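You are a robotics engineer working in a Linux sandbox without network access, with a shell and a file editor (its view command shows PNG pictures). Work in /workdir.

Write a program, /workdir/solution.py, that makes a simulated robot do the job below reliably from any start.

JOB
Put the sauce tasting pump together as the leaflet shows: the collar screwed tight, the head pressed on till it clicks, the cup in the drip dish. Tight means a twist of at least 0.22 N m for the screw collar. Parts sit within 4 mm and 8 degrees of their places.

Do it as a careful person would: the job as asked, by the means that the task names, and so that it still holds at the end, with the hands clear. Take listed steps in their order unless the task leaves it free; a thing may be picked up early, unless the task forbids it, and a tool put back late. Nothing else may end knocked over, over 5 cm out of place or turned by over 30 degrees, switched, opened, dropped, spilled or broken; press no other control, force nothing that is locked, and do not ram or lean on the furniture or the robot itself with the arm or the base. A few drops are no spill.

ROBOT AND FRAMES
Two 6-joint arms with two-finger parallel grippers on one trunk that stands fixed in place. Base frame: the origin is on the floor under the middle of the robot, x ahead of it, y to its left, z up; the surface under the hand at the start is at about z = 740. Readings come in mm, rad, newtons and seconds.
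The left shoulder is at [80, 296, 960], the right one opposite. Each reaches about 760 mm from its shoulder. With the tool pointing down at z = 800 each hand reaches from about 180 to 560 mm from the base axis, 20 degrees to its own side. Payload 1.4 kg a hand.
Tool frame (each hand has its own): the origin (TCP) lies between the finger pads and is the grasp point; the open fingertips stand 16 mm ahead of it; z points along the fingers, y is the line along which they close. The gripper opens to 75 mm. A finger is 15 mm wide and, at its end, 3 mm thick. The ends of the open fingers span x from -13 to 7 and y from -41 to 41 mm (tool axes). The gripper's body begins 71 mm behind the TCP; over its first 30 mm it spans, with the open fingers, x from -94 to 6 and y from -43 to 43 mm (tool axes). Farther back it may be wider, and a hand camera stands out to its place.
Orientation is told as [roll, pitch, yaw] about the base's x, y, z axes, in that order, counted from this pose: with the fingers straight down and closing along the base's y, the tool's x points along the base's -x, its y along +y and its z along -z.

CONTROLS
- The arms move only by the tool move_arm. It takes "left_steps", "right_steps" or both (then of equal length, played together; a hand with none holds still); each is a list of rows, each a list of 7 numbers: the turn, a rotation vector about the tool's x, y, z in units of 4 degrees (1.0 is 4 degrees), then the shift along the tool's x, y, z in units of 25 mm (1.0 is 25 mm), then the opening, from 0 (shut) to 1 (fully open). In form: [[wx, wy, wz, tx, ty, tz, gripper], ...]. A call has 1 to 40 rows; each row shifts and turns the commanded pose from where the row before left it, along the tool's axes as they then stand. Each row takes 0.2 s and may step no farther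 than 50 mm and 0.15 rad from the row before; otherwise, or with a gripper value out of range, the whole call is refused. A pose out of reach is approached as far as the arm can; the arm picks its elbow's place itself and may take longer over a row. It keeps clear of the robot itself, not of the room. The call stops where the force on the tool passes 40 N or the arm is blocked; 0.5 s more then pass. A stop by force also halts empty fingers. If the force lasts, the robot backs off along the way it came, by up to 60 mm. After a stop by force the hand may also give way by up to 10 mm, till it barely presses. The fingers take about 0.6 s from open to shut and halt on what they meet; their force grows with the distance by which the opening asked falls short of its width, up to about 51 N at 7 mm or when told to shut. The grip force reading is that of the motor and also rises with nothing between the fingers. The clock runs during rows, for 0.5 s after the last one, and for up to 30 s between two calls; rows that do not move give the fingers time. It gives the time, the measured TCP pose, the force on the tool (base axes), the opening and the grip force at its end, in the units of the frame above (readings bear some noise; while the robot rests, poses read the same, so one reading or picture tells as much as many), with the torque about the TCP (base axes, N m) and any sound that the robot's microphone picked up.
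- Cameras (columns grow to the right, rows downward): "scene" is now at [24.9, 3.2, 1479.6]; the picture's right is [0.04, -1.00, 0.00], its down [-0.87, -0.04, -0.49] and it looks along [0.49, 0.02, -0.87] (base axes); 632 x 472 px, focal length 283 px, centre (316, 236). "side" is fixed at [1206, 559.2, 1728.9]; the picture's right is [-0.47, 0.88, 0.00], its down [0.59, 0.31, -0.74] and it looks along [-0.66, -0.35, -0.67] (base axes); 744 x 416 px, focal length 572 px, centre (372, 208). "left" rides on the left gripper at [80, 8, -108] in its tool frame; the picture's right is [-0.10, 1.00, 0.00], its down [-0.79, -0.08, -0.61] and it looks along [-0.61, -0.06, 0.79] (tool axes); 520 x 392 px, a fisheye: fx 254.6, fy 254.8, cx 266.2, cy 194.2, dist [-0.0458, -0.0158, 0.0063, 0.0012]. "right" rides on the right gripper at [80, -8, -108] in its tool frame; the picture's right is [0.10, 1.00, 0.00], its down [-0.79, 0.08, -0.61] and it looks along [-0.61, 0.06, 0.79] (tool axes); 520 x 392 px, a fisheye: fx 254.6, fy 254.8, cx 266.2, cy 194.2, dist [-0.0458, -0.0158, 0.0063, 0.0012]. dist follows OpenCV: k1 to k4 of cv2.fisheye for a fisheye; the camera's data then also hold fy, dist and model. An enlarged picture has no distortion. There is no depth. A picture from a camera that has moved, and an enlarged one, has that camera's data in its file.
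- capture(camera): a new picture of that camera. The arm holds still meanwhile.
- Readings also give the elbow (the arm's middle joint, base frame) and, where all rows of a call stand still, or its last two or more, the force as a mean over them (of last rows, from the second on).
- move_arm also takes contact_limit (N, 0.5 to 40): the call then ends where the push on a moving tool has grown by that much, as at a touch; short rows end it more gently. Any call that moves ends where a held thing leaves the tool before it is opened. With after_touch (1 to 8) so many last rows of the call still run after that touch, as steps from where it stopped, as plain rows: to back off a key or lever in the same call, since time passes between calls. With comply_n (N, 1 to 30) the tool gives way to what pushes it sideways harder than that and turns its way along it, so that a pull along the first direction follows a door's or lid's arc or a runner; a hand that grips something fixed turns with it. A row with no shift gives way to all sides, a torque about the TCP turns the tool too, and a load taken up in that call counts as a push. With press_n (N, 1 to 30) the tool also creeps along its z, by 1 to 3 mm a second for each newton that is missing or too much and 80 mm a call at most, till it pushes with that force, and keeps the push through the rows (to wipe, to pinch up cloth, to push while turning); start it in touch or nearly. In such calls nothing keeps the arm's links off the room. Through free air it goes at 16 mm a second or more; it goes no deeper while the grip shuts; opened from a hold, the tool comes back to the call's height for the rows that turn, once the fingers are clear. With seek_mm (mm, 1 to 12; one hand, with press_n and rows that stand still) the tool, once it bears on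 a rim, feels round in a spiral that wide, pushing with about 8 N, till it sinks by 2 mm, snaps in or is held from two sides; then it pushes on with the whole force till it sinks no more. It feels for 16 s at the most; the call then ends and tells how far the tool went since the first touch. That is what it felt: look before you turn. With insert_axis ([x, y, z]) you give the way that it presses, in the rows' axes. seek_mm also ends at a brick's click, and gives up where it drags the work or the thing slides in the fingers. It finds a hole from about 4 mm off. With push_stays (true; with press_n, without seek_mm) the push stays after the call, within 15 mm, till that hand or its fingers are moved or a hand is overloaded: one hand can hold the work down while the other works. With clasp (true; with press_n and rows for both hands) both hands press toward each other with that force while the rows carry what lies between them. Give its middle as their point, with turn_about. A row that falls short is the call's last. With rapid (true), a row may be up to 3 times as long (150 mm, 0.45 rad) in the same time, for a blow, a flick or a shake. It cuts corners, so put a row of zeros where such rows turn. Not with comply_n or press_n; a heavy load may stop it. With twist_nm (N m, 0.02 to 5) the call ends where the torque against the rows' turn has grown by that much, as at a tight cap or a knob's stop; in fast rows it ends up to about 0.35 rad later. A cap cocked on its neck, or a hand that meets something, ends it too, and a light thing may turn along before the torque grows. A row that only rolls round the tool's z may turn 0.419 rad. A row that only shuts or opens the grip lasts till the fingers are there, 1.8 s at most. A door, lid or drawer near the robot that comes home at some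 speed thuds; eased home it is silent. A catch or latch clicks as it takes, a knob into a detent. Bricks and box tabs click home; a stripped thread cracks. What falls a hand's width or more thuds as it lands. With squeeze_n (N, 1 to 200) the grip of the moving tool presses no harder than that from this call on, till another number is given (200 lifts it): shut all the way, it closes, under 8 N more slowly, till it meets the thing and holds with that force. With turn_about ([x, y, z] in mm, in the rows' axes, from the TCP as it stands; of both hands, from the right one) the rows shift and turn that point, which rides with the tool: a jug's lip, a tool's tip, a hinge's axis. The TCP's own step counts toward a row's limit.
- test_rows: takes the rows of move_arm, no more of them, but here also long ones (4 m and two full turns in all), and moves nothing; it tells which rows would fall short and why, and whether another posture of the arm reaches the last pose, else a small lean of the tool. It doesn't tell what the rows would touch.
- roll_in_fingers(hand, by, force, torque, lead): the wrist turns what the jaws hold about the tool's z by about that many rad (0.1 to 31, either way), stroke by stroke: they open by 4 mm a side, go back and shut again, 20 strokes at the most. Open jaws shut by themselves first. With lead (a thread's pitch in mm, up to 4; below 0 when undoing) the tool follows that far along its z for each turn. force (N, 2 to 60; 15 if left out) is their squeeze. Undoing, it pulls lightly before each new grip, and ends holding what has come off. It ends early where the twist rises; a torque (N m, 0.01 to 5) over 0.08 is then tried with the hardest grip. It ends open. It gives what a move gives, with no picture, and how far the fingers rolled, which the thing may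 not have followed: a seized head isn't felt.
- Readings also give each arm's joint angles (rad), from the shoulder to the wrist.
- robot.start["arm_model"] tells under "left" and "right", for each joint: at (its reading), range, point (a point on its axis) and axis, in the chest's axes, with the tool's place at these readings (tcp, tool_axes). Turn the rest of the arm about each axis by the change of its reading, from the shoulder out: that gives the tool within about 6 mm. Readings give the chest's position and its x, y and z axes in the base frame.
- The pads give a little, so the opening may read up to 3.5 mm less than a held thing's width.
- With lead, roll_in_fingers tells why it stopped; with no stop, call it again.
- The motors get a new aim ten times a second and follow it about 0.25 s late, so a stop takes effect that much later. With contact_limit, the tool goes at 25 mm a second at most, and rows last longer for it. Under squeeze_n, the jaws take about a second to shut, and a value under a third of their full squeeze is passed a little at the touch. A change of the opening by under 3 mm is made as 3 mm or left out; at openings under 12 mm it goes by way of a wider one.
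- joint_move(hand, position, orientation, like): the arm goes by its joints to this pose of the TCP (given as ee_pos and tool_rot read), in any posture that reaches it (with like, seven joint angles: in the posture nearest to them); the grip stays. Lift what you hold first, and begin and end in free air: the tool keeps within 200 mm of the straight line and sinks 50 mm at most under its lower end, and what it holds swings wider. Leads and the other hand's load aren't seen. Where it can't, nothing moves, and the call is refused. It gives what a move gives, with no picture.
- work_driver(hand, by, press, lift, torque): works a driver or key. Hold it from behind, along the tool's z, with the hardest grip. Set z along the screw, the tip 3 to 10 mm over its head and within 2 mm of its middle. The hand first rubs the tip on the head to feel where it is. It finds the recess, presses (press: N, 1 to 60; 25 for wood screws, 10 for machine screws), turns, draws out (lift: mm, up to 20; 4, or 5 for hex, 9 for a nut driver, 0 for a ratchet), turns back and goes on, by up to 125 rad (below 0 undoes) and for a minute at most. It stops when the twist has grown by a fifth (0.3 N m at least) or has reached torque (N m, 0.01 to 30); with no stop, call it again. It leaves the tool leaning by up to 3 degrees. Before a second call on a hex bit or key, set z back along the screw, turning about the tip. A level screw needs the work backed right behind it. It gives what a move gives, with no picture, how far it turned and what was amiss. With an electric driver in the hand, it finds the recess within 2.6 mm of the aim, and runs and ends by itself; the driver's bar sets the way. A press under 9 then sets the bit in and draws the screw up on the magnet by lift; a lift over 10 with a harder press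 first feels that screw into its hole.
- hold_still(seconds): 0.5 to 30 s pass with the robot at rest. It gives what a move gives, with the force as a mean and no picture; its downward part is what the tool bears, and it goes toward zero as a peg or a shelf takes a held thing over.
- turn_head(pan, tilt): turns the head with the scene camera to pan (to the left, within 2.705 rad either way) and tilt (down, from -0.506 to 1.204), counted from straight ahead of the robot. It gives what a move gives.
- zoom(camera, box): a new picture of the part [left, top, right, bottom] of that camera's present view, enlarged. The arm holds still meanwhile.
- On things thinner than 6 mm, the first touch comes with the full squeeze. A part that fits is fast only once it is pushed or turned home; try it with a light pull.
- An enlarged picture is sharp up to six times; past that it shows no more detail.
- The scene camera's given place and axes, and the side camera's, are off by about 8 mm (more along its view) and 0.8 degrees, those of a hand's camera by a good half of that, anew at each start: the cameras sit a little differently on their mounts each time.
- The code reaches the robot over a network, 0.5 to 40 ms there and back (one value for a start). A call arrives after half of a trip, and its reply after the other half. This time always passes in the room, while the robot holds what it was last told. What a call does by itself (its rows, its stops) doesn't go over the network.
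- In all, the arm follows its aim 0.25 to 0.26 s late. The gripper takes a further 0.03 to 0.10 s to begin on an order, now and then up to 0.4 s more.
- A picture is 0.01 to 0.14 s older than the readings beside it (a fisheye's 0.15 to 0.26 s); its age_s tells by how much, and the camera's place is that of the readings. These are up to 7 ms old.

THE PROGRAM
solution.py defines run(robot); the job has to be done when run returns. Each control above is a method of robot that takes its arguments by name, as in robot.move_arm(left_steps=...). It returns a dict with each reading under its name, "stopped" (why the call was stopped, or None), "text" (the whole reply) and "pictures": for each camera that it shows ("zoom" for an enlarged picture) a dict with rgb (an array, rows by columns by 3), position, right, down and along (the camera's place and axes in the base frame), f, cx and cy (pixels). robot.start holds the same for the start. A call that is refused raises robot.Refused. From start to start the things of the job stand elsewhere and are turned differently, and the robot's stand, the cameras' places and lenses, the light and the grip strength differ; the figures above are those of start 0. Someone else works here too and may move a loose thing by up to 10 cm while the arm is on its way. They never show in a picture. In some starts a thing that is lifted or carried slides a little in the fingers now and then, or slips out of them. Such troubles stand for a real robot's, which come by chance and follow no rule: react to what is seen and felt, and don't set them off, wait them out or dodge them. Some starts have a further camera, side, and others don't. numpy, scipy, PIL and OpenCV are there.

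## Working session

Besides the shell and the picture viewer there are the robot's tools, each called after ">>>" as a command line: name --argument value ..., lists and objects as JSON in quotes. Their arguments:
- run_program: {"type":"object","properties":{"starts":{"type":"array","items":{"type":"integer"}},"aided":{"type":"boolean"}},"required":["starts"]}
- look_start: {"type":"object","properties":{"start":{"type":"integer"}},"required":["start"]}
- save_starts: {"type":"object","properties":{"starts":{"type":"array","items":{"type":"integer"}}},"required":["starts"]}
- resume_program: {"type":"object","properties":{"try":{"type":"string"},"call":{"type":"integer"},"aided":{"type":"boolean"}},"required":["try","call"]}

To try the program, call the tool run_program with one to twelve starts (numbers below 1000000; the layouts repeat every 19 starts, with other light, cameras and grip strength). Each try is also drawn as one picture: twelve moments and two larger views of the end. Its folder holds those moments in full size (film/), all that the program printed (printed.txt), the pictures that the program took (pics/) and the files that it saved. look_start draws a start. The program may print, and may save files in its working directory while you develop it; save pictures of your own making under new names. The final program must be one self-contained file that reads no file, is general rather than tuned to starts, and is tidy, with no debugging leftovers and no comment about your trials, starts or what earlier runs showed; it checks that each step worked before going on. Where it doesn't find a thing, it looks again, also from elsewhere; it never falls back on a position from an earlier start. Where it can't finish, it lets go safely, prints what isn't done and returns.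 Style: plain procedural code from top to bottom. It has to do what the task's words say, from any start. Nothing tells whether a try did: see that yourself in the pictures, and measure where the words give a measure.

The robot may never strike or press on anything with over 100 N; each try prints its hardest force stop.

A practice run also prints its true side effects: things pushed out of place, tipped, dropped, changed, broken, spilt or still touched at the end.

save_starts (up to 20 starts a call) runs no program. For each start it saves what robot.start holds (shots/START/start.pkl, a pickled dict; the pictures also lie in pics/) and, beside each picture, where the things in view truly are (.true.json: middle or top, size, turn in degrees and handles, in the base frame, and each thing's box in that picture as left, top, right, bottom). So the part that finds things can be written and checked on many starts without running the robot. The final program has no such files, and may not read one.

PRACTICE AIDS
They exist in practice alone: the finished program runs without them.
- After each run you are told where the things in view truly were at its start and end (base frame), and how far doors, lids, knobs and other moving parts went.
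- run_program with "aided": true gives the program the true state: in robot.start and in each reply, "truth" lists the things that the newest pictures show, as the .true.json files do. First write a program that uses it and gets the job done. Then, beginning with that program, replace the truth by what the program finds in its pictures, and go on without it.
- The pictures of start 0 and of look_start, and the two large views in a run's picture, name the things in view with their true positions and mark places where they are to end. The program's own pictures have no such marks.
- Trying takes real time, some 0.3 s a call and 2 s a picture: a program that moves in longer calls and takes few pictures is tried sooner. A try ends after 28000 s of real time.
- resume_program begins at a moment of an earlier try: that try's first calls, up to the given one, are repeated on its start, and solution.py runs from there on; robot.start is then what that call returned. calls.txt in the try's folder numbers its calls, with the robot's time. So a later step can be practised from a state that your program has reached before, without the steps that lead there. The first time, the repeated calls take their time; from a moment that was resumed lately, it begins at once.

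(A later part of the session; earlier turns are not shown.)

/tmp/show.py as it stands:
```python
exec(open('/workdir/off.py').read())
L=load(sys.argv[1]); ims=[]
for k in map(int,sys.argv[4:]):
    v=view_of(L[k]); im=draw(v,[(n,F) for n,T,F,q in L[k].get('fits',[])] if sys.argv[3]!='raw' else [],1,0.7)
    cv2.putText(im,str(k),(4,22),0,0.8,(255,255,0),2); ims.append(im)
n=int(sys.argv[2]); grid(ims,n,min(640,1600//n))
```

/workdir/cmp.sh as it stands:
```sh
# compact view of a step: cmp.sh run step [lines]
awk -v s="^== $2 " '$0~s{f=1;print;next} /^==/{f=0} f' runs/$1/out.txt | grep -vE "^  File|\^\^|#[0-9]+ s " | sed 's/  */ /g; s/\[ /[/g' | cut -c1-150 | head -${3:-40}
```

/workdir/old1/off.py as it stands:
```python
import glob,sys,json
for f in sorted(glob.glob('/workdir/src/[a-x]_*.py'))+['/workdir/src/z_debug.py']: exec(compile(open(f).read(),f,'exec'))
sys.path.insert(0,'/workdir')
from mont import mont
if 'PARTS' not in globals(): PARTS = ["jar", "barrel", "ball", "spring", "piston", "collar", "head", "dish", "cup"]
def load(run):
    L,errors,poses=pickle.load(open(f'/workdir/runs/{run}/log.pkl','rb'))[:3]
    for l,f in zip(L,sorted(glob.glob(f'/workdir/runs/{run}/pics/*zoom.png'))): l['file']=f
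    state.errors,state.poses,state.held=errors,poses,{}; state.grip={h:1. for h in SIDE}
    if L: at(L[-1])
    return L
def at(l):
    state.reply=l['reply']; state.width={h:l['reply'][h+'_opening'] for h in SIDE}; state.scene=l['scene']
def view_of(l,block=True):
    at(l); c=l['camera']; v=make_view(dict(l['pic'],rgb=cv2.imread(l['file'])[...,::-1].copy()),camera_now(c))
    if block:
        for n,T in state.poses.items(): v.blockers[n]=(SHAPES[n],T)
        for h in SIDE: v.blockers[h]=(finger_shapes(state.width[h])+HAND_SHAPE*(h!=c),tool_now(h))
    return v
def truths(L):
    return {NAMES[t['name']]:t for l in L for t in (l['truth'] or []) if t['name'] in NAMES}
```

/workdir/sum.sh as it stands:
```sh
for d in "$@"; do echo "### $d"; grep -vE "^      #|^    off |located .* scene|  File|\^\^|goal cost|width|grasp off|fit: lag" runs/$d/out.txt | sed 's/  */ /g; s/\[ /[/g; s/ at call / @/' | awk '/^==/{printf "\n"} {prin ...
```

```bash
cd /workdir; sh sum.sh 056_start192; sh cmp.sh 056_start192 1 70
```

```text
### 056_start192

== 0 the look round @0 t 0 | off truth: {} |
== 1 the jar in the stand @75 t 109 | plan right True 0.07 56 39.53 | take: missing -1.74 lag [-0.83 -0.18 0.07] | fit: off [-0.17 0.23 -0.79 0.41 -0.1 0.4 ] | in seat [0.57 -0.26 89.55 -0.07 0.85 -0. ] | truth {} |
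== 2 the ball kept from rolling @205 t 223 |
== 3 the barrel in the jar @209 t 232 | plan left False 0.17 26.2 18.67 | take: missing -0.83 lag [1.56 -0.13 0.75] | slide 0.51 0.5 [-0. 0.22 0.09 -2.93 -0.42 4.21] | plan left True 0.61 27 4.62 | take: missing -1.04 lag [-0.03 -0.56 0.62] | slide 0.51 0.51 [0.03 -0.18 -0.55 -0.31 -1.08 0.05] | fit: off [0.47 -0.65 0.53 2.59 -0.67 0.45] | in seat [0.03 -0.07 30.62 -0.77 -2.48 -0.31] | truth {} |
== 4 the ball in the barrel @429 t 446 | plan left True 0.23 12 7.66 | take: missing 1.22 lag [-1.01 2.09 -7.8 ] | fit: off [0.08 -0.28 0.03 0.47 -0.15 -1.5 ] | in seat [-0.01 0.01 -0. -0.03 0.26 0.35] | truth {} |
== 5 the spring in the barrel @523 t 546 | plan left True 0.27 18 2.47 | take: missing -0.26 lag [0.64 0.36 0.94] | fit: off [2.01 -3.09 0.57 2.75 1.79 20.19] | TROUBLE the spring is stuck short of its seat | fit: off [-2.43 3.53 0.56 -3.09 -1.72 -2.84] | in seat [-1.87 -3.12 -27.8 1.6 -1.97 -0.01] | truth {} |
== 6 the piston in the barrel @734 t 742 | plan left True 0.04 11 34.91 | take: missing -0.66 lag [-0.66 1.3 0.36] | fit: off [0.89 -0.46 -0.16 0.85 0.38 0.44] | in seat [-0.21 0.16 -90.18 -1.1 -0.45 0.53] | truth {} |
== 7 the barrel in the middle of the jar @836 t 839 | misplaced barrel [0. 0. 0. -3.43 1.32 0. ] | take: missing -0.35 lag [0.06 0.55 -0.11] | misplaced barrel [0. 0. 0. 0.61 -1.12 0. ] | truth {} |
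== 8 the collar on the jar @905 t 908 | plan right True 0.71 51.4 20.78 | take: missing -0.3 lag [0.58 0.53 0.28] | fit: off [0.42 0.18 0.65 0.07 -0.42 0.82] | in seat [-2.99 0.73 -104.37 -2.3 -0.82 0.27] | truth {} |
== 9 the collar screwed tight @1086 t 1071 | left 9.89 5:0.30/0.25 7:0.43/0.37 9:0.37/0.46 11:0.40/0.41 13:0.34/0.44 15:0.29/0.40 17:0.21/0.32 19:0.17/0.24 21:0.06/0.10 51:0.12/0.24 53:-0.03/0.02 83:0.67/0.57 | TROUBLE the collar binds before it is down | left 9.25 5:0.32/0.26 7:0.43/0.43 | TROUBLE the collar binds before it is down | left 9.27 5:0.38/0.27 7:0.43/0.48 | TROUBLE the collar binds before it is down | left 9.14 5:0.46/0.33 7:0.53/0.56 | TROUBLE the collar binds before it is down | FAILED Traceback (most recent call last): | return step(*arguments) | raise Trouble("the collar binds before it is down") |<run_path>.Trouble: the collar binds before it is down | |During handling of the above exception, another exception occurred: | |Traceback (most recent call last): | insist(step, *arguments) | try: real_insist(step,*arguments) | raise GivenUp(trouble) |<run_path>.GivenUp: the collar binds before it is down | |
== 99 end @1218 t 1260 |
== 1 the jar in the stand at call 75 t 109
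 plan right True 0.07 56 39.53
 #39 r stand q0.64 sh0.88 s2 d[-0.2 0.3 -0.1][-2.1 1.3 -1.5]
 #40 r jar q0.67 sh1.00 s2 d[0.1 -0.2 0.5][0.2 1.9 3. ]
 #41 r jar q0.67 sh1.00 s1 d[0.1 -0. 0.1][-0.9 1.6 1.6]
 #42 r jar q0.59 sh1.00 s1 d[0.2 0. -0. ][-0.1 0.8 0.9]
 take: missing -1.74 lag [-0.83 -0.18 0.07]
 #43 r jar q0.49 sh1.00 s1 d[-0.2 0.1 0. ][0.8 -0.4 1.3]
 width 55.3 force 26.3
 grasp off [0.09 0.25 -0.01 0.55 -0.84 -0.11]
 #44 r jar q0.49 sh0.97 s0 d[-0.1 -0. 0.3][-0.4 0.2 -0.1]
 goal cost 0.0
 #45 r jar q0.61 sh0.96 s0 d[-0.2 -0. -0.3][0. 0.3 -0.2]
 goal cost 0.0
 #47 r stand q0.59 sh0.59 s1 d[-0.1 -0.3 -0.1][0.5 1.5 0.4]
 #47 l stand q0.55 sh0.64 s8 d[-0.4 1. -0.5][2.7 -1.6 -3.4]
 #47 r jar q0.70 sh0.43 s0 d[-0.2 -0.1 0.2][0.1 -1. 1.1]
 #47 l jar q0.54 sh0.74 s4 d[0.2 0.1 -0.1][0.4 -1.8 -0.9]
 off [0.09 -0.23 0.13 0.29 2.8 -0.37]
 #49 r stand q0.60 sh0.59 s4 d[0.2 -0.1 0. ][-1. 2.4 0.4]
 #49 l stand q0.55 sh0.59 s3 d[-0.5 0.3 -0.1][0.9 -0.5 -0.1]
 #49 r jar q0.69 sh0.47 s0 d[-0.3 0.1 0.1][0.2 0.1 0.4]
 #49 l jar q0.53 sh0.65 s3 d[-0.2 -0.4 0.1][-0.2 -0.1 -1.1]
 off [0.43 0.33 -0.28 -0.92 1.41 1.1 ]
 #51 r stand q0.60 sh0.59 s1 d[-0. 0.2 0.3][-0.6 -0.2 -0.5]
 #51 l stand q0.54 sh0.59 s2 d[-0.4 0.2 -0.2][0.4 -0.2 -0.1]
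 #51 r jar q0.68 sh0.49 s0 d[0.3 0.3 -0.3][0.2 0.1 -0.1]
 #51 l jar q0.53 sh0.62 s4 d[-0.1 -0.4 0.4][-0.6 -0.9 -0.5]
 off [-0.19 0.28 -0.1 -0.41 -0.02 -0.64]
 fit: lag [-0.24 -1.09 -9.72]
 #53 r stand q0.62 sh0.65 s2 d[0.2 -0. -0.2][0.3 1.7 1.4]
 #53 l stand q0.55 sh0.60 s2 d[-0. -0.2 0.4][-1. -0.2 -0.1]
 #53 r jar q0.47 sh0.46 s1 d[1.4 0.6 0.4][-0.2 1. -0.9]
 #53 l jar q0.38 sh0.54 s4 d[-0.8 0.1 -0.2][-0.1 1. 0.7]
 #53 l jar q0.50 sh0.55 s1 d[-0.7 -0.1 -0.7][0.5 1. 0.5]
 #53 r jar q0.42 sh0.47 s10 d[0.9 0.1 0.2][0.1 -0.2 -2. ]
 fit: off [-0.17 0.23 -0.79 0.41 -0.1 0.4 ]
 #54 l stand q0.67 sh0.58 s1 d[-0.2 -0.1 0.1][-1.1 -1.3 -0.4]
 #54 l jar q0.48 sh0.80 s0 d[0.9 0.1 0.4][-1.3 0.5 -0.2]
 #55 r stand q0.76 sh0.67 s2 d[0.3 0.4 -0.1][0.4 -1.2 -0.9]
 #55 r jar q0.52 sh0.81 s0 d[-0.1 -0.2 0.3][0.4 -0.7 -0.2]
 in seat [0.57 -0.26 89.55 -0.07 0.85 -0. ]
 truth {}
```

```bash
cd /workdir; cat src/j_screw.py; sh cmp.sh 056_start192 8 90; sh cmp.sh 056_start192 9 30; for s in 188 189 190 193; do grep "  left [0-9-]" runs/056_start$s/out.txt; done
```

```text
# ---------------------------------------------------------------- screwing the collar down

SCREWED_DOWN = 93.7
TIGHT = 0.42
WRIST_STIFFNESS = 0.17


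def best_stroke():
    """A hand and its poses about the collar, a degree apart, for the longest easy clockwise stroke."""
    best, collar = Record(score=-np.inf), shift(*spot(pose_of("collar")))
    for hand in SIDE:
        for tilt in np.arange(-45, 60, 7.5):
            grasps = spin("z", -np.arange(360) * DEG) @ shift(z=9) @ spin("y", tilt * DEG) @ DOWN @ shift(4, 0, -8)
            easy = awkwardness(hand, collar @ grasps[::5], (-4, 20), 72, obstacles()) < 0.8
            runs = [np.cumprod(np.roll(easy, -k)).sum() for k in range(len(easy))]
            length = min(5 * max(runs) - 5, 180)
            if length > 30 and length - 1.5 * abs(tilt) > best.score:
                grasps = np.roll(grasps, -5 * np.argmax(runs), 0)[:length + 1]
                best = Record(score=length - 1.5 * abs(tilt), hand=hand, grasps=grasps)
    if best.score == -np.inf:
        raise Trouble("no hand can turn the collar")
    return best.hand, best.grasps


def follow(hand, tools):
    play(hand, links(hand, as_read(hand, solve_joints(hand, tools)))[-1])


def twist(hand):
    """The clockwise twist on the tool in N m, by the torque reading and by the give of the wrist."""
    return np.array([state.reply[hand + "_wrist_torque"][2], -WRIST_STIFFNESS * lag(hand)[2] / DEG])


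def thread_left():
    return spot(pose_of("collar"))[2] - seat_of("jar")[2, 3] - SCREWED_DOWN


def turn_stroke(hand, tools, idle):
    """Turns the held collar through these poses. Returns True once the twist is TIGHT over that of idle turning."""
    done, step = 0, 5
    while done < len(tools) - 1:
        ahead = np.arange(done, min(done + step, len(tools) - 1), 6) + 6
        ahead = np.minimum(ahead, min(done + step, len(tools) - 1))
        follow(hand, tools[ahead])
        done, extra = ahead[-1], twist(hand) - np.median(idle, 0)
        TRACE.append(f"{done}:{extra[0]:.2f}/{extra[1]:.2f}")
        if extra.mean() > TIGHT and extra.min() > 0.8 * TIGHT:
            return True
        if state.width[hand] < 48.5:
            raise Trouble("the fingers slid off the collar")
        if extra.mean() < 0.12:
            idle.append(twist(hand))
        step = 2 if extra.mean() > 0.12 else 30 if thread_left() > 3 else 6
    return False


def screw_collar():
    """Turns the collar down stroke by stroke till it is tight."""
    hand, grasps = best_stroke()
    idle = [np.full(2, 0.08)]
    travel(OTHER[hand], PARKED)
    set_fingers(hand, 75)
    travel(hand, solve_joints(hand, shift(*spot(pose_of("collar"), z=20)) @ grasps[0]), 15)
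    for _ in range(1600 // len(grasps)):
        reach(hand, shift(*spot(pose_of("collar"))) @ grasps[0], 1.5)
        view = photograph(hand, spot(pose_of("collar")), 60)
        recognise(view, "jar", spread(0.2, 1, 0.5, 0.05))
        if not (recognise(view, "collar", spread(0.3, 0.1, 0.7, 1.2)) or recognise(view, "collar", spread(3, 0.1, 3, 3))):
            raise Trouble("the collar is not on the jar")
        tools = shift(*spot(pose_of("collar"))) @ grasps
        reach(hand, tools[0])
        set_fingers(hand, 0, 40)
        TRACE.clear()
        tight = turn_stroke(hand, shift(z=-3) @ tools, idle)
        note("left", thread_left(), " ".join(TRACE[-12:]))
        relax(hand)
        set_fingers(hand, 75)
        if tight:
            withdraw(hand, 50)
            for name in ("jar", "barrel", "piston", "collar"):
                loosen(name, nudge_allowance(name, 1.5))
            if not inspect("collar", "piston") or thread_left() > 3:
                raise Trouble("the collar binds before it is down")
            note("thread left", thread_left())
            return
        follow(hand, tools[::-6])
    raise Trouble("the collar does not get tight")


== 8 the collar on the jar at call 905 t 908
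 plan right True 0.71 51.4 20.78
 #173 r dish q0.77 sh1.00 s2 d[0.1 -0.1 0.4][2.1 2.1 0.5]
 #174 r collar q0.72 sh1.00 s1 d[-0.2 0.4 -0.1][0.3 3.2 0.9]
 #175 r collar q0.71 sh1.00 s1 d[0. 0.3 -2.2][0. 0.7 1.1]
 #176 r collar q0.71 sh1.00 s1 d[0.1 0.3 -0. ][0.2 -0.3 0.9]
 take: missing -0.3 lag [0.58 0.53 0.28]
 #177 r collar q0.68 sh1.00 s1 d[0. 0.1 0.5][-0.2 0.6 0.9]
 width 51.0 force 28.7
 grasp off [0.03 -0.04 -0.64 0.23 0.36 -1.04]
 #178 r collar q0.75 sh0.98 s0 d[0.2 0.1 0.1][-0.3 0.2 1.1]
 goal cost 0.18
 #179 r collar q0.71 sh0.99 s0 d[0.3 0.2 -0.9][-0.1 0.1 0.4]
 goal cost 0.17
 #181 r piston q0.00 sh0.00 s0 d[0. 0. 0.][0. 0. 0.]
 #181 r piston q0.00 sh0.00 s0 d[0. 0. 0.][0. 0. 0.]
 #181 r barrel q0.00 sh0.00 s1 d[0. -0.1 -0.8][2.2 -1. 0.1]
 #181 r jar q0.58 sh0.56 s7 d[-0.1 0. 0.3][-3.5 4.3 0.2]
 #181 l piston q0.57 sh0.73 s1 d[1.5 -0.4 -0.1][-0.3 -2.4 1.3]
 #181 l barrel q0.49 sh0.57 s0 d[0.1 -0.1 0. ][-0.1 -0.6 0.6]
 #181 l jar q0.24 sh0.59 s0 d[-0. 0. 0.][0.4 -0.2 0.1]
 #181 r collar q0.75 sh0.98 s0 d[0. 0.1 -0. ][-0.1 0. 0. ]
 #181 l collar q0.55 sh0.88 s15 d[-0.7 0.2 -0.1][-3.1 2. -4. ]
 off [0.58 -0.03 0.3 0.51 -1.27 5.09]
 #183 r piston q0.00 sh0.00 s0 d[0. 0. 0.][0. 0. 0.]
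 #183 r piston q0.00 sh0.00 s0 d[0. 0. 0.][0. 0. 0.]
 #183 r barrel q0.66 sh0.10 s1 d[-0. 0. -0.1][0.4 -1.3 -0.3]
 #183 r jar q0.50 sh0.55 s2 d[0.2 0. -0.1][-0.2 -1.8 -0.5]
 #183 l piston q0.65 sh0.55 s0 d[0.3 -0.2 -0. ][-0.1 -0.5 -0.4]
 #183 l barrel q0.47 sh0.60 s0 d[0.1 -0. 0. ][0.1 0. 0.1]
 #183 l jar q0.11 sh0.59 s0 d[-0. -0.1 0.1][0.5 0.2 0. ]
 #183 r collar q0.74 sh0.99 s0 d[-0. -0.4 0.3][0.1 -0. 0.3]
 #183 l collar q0.57 sh0.83 s3 d[-0.3 0.9 -0.3][0.6 -0. -2. ]
 off [0.05 0.28 -0.19 -0.65 -1.55 0.38]
 #185 r piston q0.00 sh0.00 s0 d[0. 0. 0.][0. 0. 0.]
 #185 r piston q0.00 sh0.00 s0 d[0. 0. 0.][0. 0. 0.]
 #185 r barrel q0.00 sh0.00 s1 d[0. 0. -0.1][0.9 -1. 0. ]
 #185 r jar q0.49 sh0.52 s1 d[-0.2 0. 0.3][-0.6 0.3 -0.2]
 #185 l piston q0.61 sh0.55 s0 d[0.3 -0.2 -0. ][-0.2 -0.5 -0.3]
 #185 l barrel q0.46 sh0.60 s0 d[0. -0.1 0. ][0.1 0.1 0.1]
 #185 l jar q0.14 sh0.59 s2 d[-0. -0.1 0.1][1.5 -0.1 0.2]
 #185 r collar q0.76 sh0.99 s0 d[0.3 -0.2 1.2][-0.2 0.2 0.9]
 #185 l collar q0.58 sh0.85 s2 d[-0.3 0.5 -0.2][0. 0.5 -1.3]
 off [-0.21 -0.06 -0.43 0.28 0.02 2.8 ]
 #187 r piston q0.63 sh0.28 s3 d[-1.3 0.4 0.5][-1.8 2.4 -0.5]
 #187 r barrel q0.00 sh0.00 s0 d[0. 0. 0.][0. 0. 0.]
 #187 r jar q0.68 sh0.40 s4 d[-0.6 0. -0.2][1.8 -0.1 -0.5]
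 #187 l piston q0.01 sh0.25 s0 d[-0. 0. -0.][-0. -0. -0.1]
 #187 l barrel q0.51 sh0.21 s1 d[0. 0. 0.][0.9 -0. 0.2]
 #187 l jar q0.24 sh0.58 s5 d[0. 0.5 -0.1][1.7 -0.5 -0.2]
 #187 r collar q0.75 sh0.96 s0 d[0.2 -0.1 -0.5][-0.1 0.2 1. ]
 #187 l collar q0.53 sh0.79 s16 d[-0.4 0.6 0.5][-1.5 1.5 -3.6]
 off [-0.43 0.03 -0.15 -1.53 0.62 -0.92]
 #189 r piston q0.32 sh0.31 s2 d[0.2 -0. 0.3][-1.8 -0.3 -0.7]
 #189 r piston q0.56 sh0.31 s2 d[0.1 -0.1 0.3][-3.3 1.2 -0.1]
 #189 r barrel q0.00 sh0.00 s0 d[0. 0. 0.][0. 0. 0.]
 #189 r jar q0.60 sh0.30 s2 d[-0.2 -0.2 0.1][0.8 1.7 0.7]
 #189 l piston q0.51 sh0.31 s0 d[-0. -0. 0.][0.1 0. -0. ]
 #189 l barrel q0.55 sh0.12 s0 d[0. -0. 0.][0. 0. 0.]
 #189 l jar q0.14 sh0.58 s8 d[0. -0.1 0.3][2.6 -0.4 0.6]
 #189 r collar q0.75 sh0.95 s0 d[0.1 -0.3 0.2][-0. 0.1 1.3]
 #189 l collar q0.58 sh0.79 s2 d[-0. 0.3 -0.3][0.3 0.7 -1.4]
 off [0.04 -0.08 -0.06 0.32 2.74 1.52]
 #191 r piston q0.69 sh0.31 s5 d[0.2 -0.3 0. ][0.8 2.9 1.2]
 #191 r barrel q0.00 sh0.00 s0 d[0. 0. 0.][0. 0. 0.]
 #191 r jar q0.58 sh0.29 s3 d[0.3 0.1 0.1][0.3 -1.7 -0.5]
 #191 l piston q0.59 sh0.29 s1 d[-0.1 -0. 0. ][-0.2 0.3 -0.4]
 #191 l barrel q0.54 sh0.13 s0 d[0. -0. 0.][0.2 -0.2 0.1]
 #191 l jar q0.16 sh0.57 s5 d[0.2 -0.3 0.1][1.9 -0.4 0.2]
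 #191 r collar q0.75 sh0.95 s0 d[0.3 -0.3 0.1][-0. 0.2 1. ]
 #191 l collar q0.55 sh0.78 s2 d[-0.3 0.3 0. ][0.1 0.6 -0.9]
 off [0.02 0.02 -0.09 0.41 -0.1 -1.48]
 fit: lag [-1.93 -3.06 -9.57]
 #193 r piston q0.64 sh0.40 s3 d[0.2 -0.3 0. ][1.1 1.7 1. ]
 #193 r barrel q0.00 sh0.00 s0 d[0. 0. 0.][0. 0. 0.]
 #193 r jar q0.51 sh0.25 s0 d[-0.2 -0.1 -0.1][-0.4 0.5 0. ]
 #193 l piston q0.57 sh0.38 s1 d[-0.1 0.1 0.1][0.8 -0.1 -0.2]
 #193 l barrel q0.00 sh0.00 s0 d[0. 0. 0.][0. 0. 0.]
 #193 l jar q0.06 sh0.39 s0 d[0. -0. -0.][-0. -0.1 0.1]
 #193 r collar q0.81 sh0.92 s0 d[0. 0. 0.9][-0. 0. 0.3]
 #193 l collar q0.61 sh0.78 s1 d[-0.1 0.2 -0. ][0.2 0.4 -0.5]
 fit: off [0.42 0.18 0.65 0.07 -0.42 0.82]
 #194 l jar q0.21 sh0.47 s3 d[-0.2 -0.2 -0.2][0.8 -2.5 1.9]
 #194 l collar q0.70 sh0.94 s1 d[-2.6 -1.2 -0.1][0. -1.1 -0.5]
 #195 r jar q0.18 sh0.45 s5 d[0.1 -0.4 -0.2][5.2 -0. 2.4]
 #195 r collar q0.65 sh0.94 s1 d[-0.7 -0.2 -0.1][0.9 -0.6 -0.4]
 in seat [-2.99 0.73 -104.37 -2.3 -0.82 0.27]
 truth {}
== 9 the collar screwed tight at call 1086 t 1071
 #196 l jar q0.27 sh0.54 s4 d[0. -0.1 0.6][3. -2.7 0.6]
 #196 l collar q0.51 sh0.92 s3 d[-1.3 -0.2 0. ][1.9 1.2 0.8]
 left 9.89 5:0.30/0.25 7:0.43/0.37 9:0.37/0.46 11:0.40/0.41 13:0.34/0.44 15:0.29/0.40 17:0.21/0.32 19:0.17/0.24 21:0.06/0.10 51:0.12/0.24 53:-0.03/0.0
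 #197 l jar q0.21 sh0.48 s1 d[-0.1 0. -0.3][-0.5 -2.7 0.7]
 #197 l collar q0.54 sh0.92 s1 d[0.1 0.2 -0.1][-1.4 -1.2 0. ]
 #197 l piston q0.20 sh0.39 s1 d[0. -0. -0.][-1.7 -1.8 0.1]
 #198 r jar q0.28 sh0.48 s4 d[0.1 -0.2 -0.4][5.3 2.3 2.4]
 #198 r collar q0.54 sh0.95 s1 d[-0. 0.3 -0. ][-0.6 -1.6 -1.9]
 #198 r piston q0.32 sh0.40 s2 d[-0. 0. -0.1][2.3 -2.7 -0.3]
 TROUBLE the collar binds before it is down
 #199 l jar q0.35 sh0.46 s5 d[0.4 0. -3.2][0.1 -3.5 -0.4]
 #199 l collar q0.43 sh0.94 s2 d[0.5 0.6 -0.1][0.1 -1.1 -0.2]
 left 9.25 5:0.32/0.26 7:0.43/0.43
 #200 l jar q0.23 sh0.47 s1 d[-0.1 -0. -0.2][-0. -2.9 0.3]
 #200 l collar q0.59 sh0.91 s0 d[0.2 0.2 0. ][0. 0.5 -0.3]
 #200 l piston q0.38 sh0.41 s2 d[0. -0.1 -0.1][-0.9 -3.7 0.9]
 #201 r jar q0.28 sh0.44 s3 d[0.2 -0.1 -0.5][6.6 -1.6 1.5]
 #201 r collar q0.49 sh0.94 s1 d[0. 0.3 -0.1][-0.9 -1.3 -1.1]
 #201 r piston q0.36 sh0.39 s2 d[0.1 0.1 -0.1][2.9 -3.9 -0.4]
 TROUBLE the collar binds before it is down
 #202 l jar q0.42 sh0.47 s7 d[0.4 0.1 -5.2][-0.1 -3.7 -0.2]
 #202 l collar q0.44 sh0.94 s1 d[0.4 0.5 -0. ][0.1 0. 0.4]
 left 9.27 5:0.38/0.27 7:0.43/0.48
 #203 l jar q0.33 sh0.47 s0 d[0.1 0. -0.2][0.2 0.3 -0.4]
 #203 l collar q0.59 sh0.92 s0 d[0.3 0.2 -0.1][-0.2 1. -0.3]
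 #203 l piston q0.38 sh0.39 s2 d[0. -0.1 -0. ][-0.8 -4.2 0.9]
 #204 r jar q0.23 sh0.49 s1 d[0.2 -0.3 0.1][2.4 1.8 1.8]
 #204 r collar q0.58 sh0.95 s1 d[0.1 0.2 -0. ][-1.1 -0.9 -1.1]
 #204 r piston q0.44 sh0.40 s1 d[0.1 0.1 -0.1][1.9 -3.9 -0.4]
    left 9.26 5:-0.05/0.04 35:-0.03/0.04 65:0.06/0.01 95:0.03/-0.04 125:-0.01/0.05 155:0.04/-0.04 180:-0.03/-0.00
    left 8.69 5:0.02/0.00 35:0.01/-0.03 65:0.00/-0.02 95:-0.04/0.01 125:-0.05/-0.01 155:0.01/-0.04 180:0.00/-0.03
    left 6.78 5:0.01/-0.02 35:0.02/-0.00 65:-0.01/0.00 95:-0.03/0.03 125:-0.05/0.03 155:0.03/0.02 180:-0.04/0.00
    left 5.43 5:-0.01/0.00 35:-0.03/-0.04 65:-0.02/0.01 95:-0.01/0.01 125:0.03/-0.00 155:0.01/-0.02 180:-0.05/-0.03
    left 3.82 5:0.00/-0.01 35:0.05/-0.01 65:-0.01/0.00 95:0.08/-0.00 125:0.00/0.01 155:-0.02/-0.01 180:-0.04/-0.02
    left 2.15 119:0.02/0.04 125:-0.05/-0.01 131:-0.01/0.04 137:0.00/0.03 143:0.02/0.07 149:0.00/0.04 155:-0.01/-0.01 161:0.02/0.03 167:0.02/0.03 173:-0.03/0.02 179:-0.04/0.01 180:-0.06/0.00
    left 0.85 5:0.00/-0.06 11:0.04/-0.04 17:0.13/0.15 19:0.28/0.21 21:0.21/0.30 23:0.37/0.41 25:0.60/0.53
    left 8.65 5:0.01/-0.02 35:0.04/0.02 65:-0.02/-0.01 95:-0.00/-0.02 125:-0.01/0.05 155:0.03/0.02 180:-0.04/0.01
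    left 8.12 5:0.05/-0.07 35:0.01/-0.06 65:0.02/0.00 95:0.02/0.01 125:-0.06/0.02 155:-0.02/0.04 180:-0.08/0.03
    left 6.94 5:-0.06/-0.04 35:0.00/0.01 65:0.00/-0.01 95:0.01/0.04 125:0.02/0.03 155:0.02/0.04 180:-0.08/0.04
    left 5.57 5:0.01/-0.04 35:0.01/-0.07 65:0.03/-0.03 95:0.00/-0.02 125:0.01/-0.01 155:-0.05/0.01 180:-0.04/0.03
    left 3.5 5:-0.04/-0.07 35:-0.02/-0.04 65:-0.02/-0.01 95:0.02/-0.00 125:0.02/-0.00 155:0.01/0.01 180:0.00/0.09
    left 2.2 119:0.02/0.00 125:-0.03/0.02 131:-0.05/0.01 137:-0.04/-0.01 143:0.01/0.01 149:-0.04/0.05 155:0.00/0.06 161:-0.06/0.05 167:0.00/0.07 173:-0.03/-0.00 179:-0.03/0.05 180:-0.04/0.09
    left 1.02 5:0.01/-0.11 11:0.06/0.02 17:0.21/0.17 19:0.31/0.25 21:0.40/0.33 23:0.41/0.44
    left 8.88 5:-0.02/-0.02 35:-0.02/-0.00 65:0.04/0.01 95:0.00/0.03 125:-0.02/-0.03 155:0.01/0.01 180:-0.01/0.01
    left 8.23 5:-0.01/-0.03 35:-0.01/-0.03 65:0.03/-0.00 95:0.00/0.02 125:0.03/0.02 155:-0.02/-0.06 180:0.05/0.06
    left 7.05 5:-0.01/-0.05 35:0.00/-0.00 65:0.05/-0.00 95:0.04/-0.01 125:0.04/0.01 155:0.04/-0.03 180:0.02/0.01
    left 5.92 5:-0.02/-0.01 35:-0.01/0.01 65:0.01/-0.03 95:-0.01/0.02 125:0.04/0.02 155:0.00/0.03 180:-0.04/0.04
    left 4.41 5:-0.04/-0.04 35:-0.07/-0.02 65:0.04/-0.00 95:0.05/-0.04 125:0.01/-0.02 155:-0.01/0.01 180:-0.01/-0.01
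    left 3.12 5:0.02/-0.04 35:0.05/-0.05 65:0.00/-0.02 95:0.00/-0.01 125:0.00/0.03 155:-0.02/-0.02 180:0.01/-0.04
    left 1.92 5:0.00/0.01 11:0.00/0.01 17:0.18/0.12 19:0.22/0.16 21:0.27/0.22 23:0.30/0.34 25:0.36/0.38 27:0.50/0.47
    left 9.41 5:0.00/-0.01 35:-0.05/-0.02 65:-0.02/0.02 95:0.01/-0.02 125:-0.08/0.01 155:0.02/0.02 180:0.00/0.04
    left 8.41 5:0.01/-0.02 35:0.01/0.00 65:0.06/-0.05 95:-0.01/-0.02 125:0.04/0.01 155:-0.01/-0.01 180:-0.03/0.02
    left 7.18 5:0.02/0.04 35:0.05/-0.03 65:-0.01/0.01 95:0.01/0.00 125:0.04/-0.03 155:0.01/-0.00 180:-0.03/0.02
    left 6.06 5:-0.01/0.04 35:0.00/0.02 65:-0.02/0.01 95:-0.03/0.02 125:0.00/0.04 155:0.02/-0.01 180:-0.01/0.01
    left 4.15 5:0.00/0.02 35:0.04/0.02 65:-0.01/0.04 95:-0.06/0.02 125:0.02/0.02 155:-0.02/-0.01 180:-0.06/0.04
    left 2.78 119:0.04/-0.00 125:0.00/0.01 131:0.03/-0.06 137:0.00/-0.00 143:-0.01/-0.01 149:-0.01/-0.01 155:0.05/-0.02 161:0.00/0.02 167:0.02/-0.05 173:0.01/-0.02 179:0.00/0.04 180:-0.04/0.02
    left 1.37 5:0.02/0.08 11:-0.03/0.09 17:0.10/0.19 19:0.19/0.27 21:0.22/0.37 23:0.38/0.45 25:0.46/0.54
```

View /workdir/runs/056_start192/film.png

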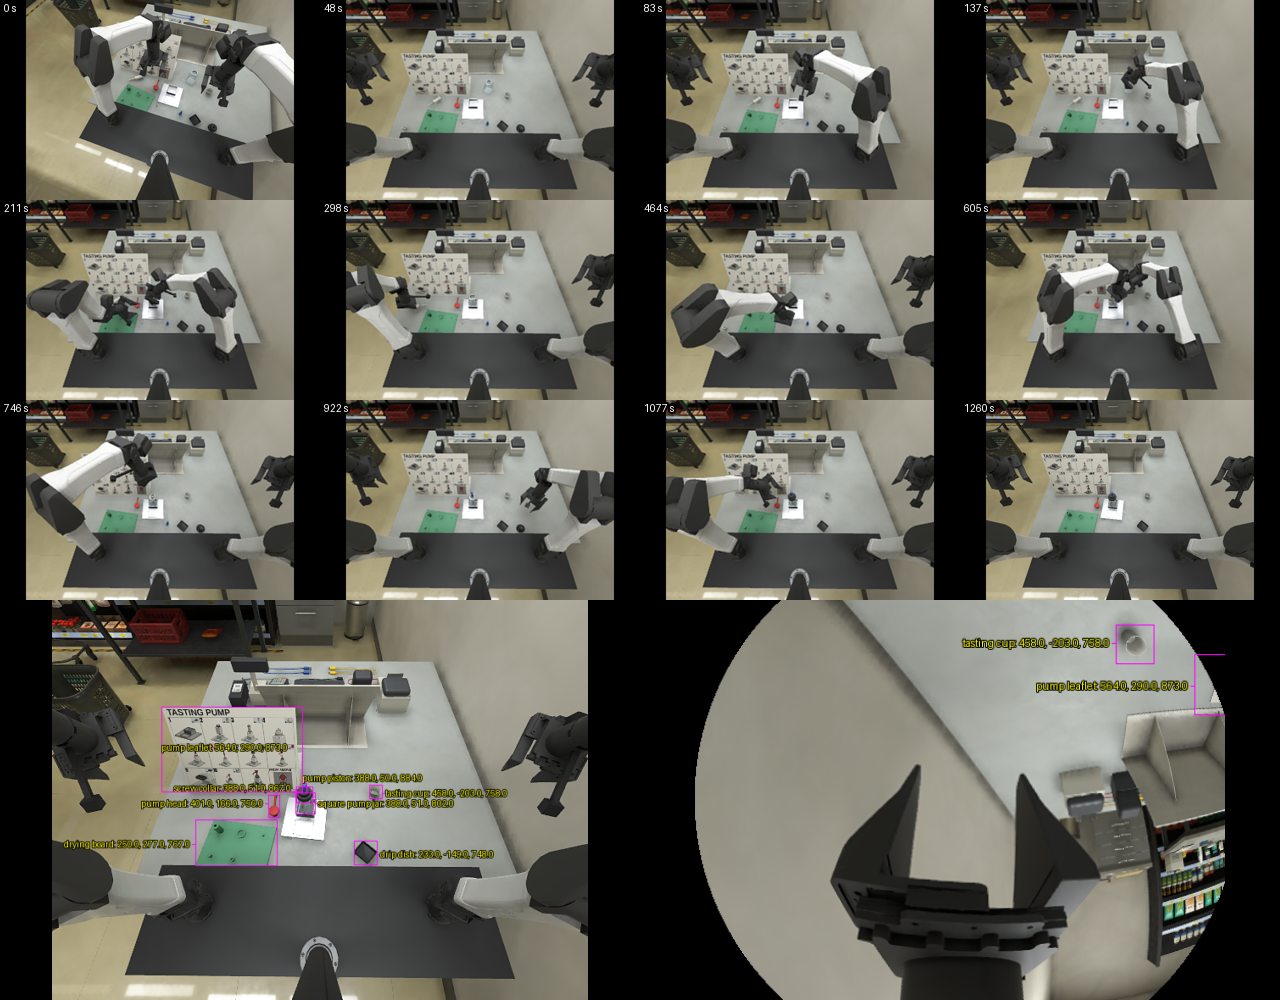

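```bash
cd /workdir; python /tmp/show.py 056_start192 4 raw 167 168 185 184 187 186 191 190 193 192 194 195 196 197 198 204
```

```text
(no output)
```

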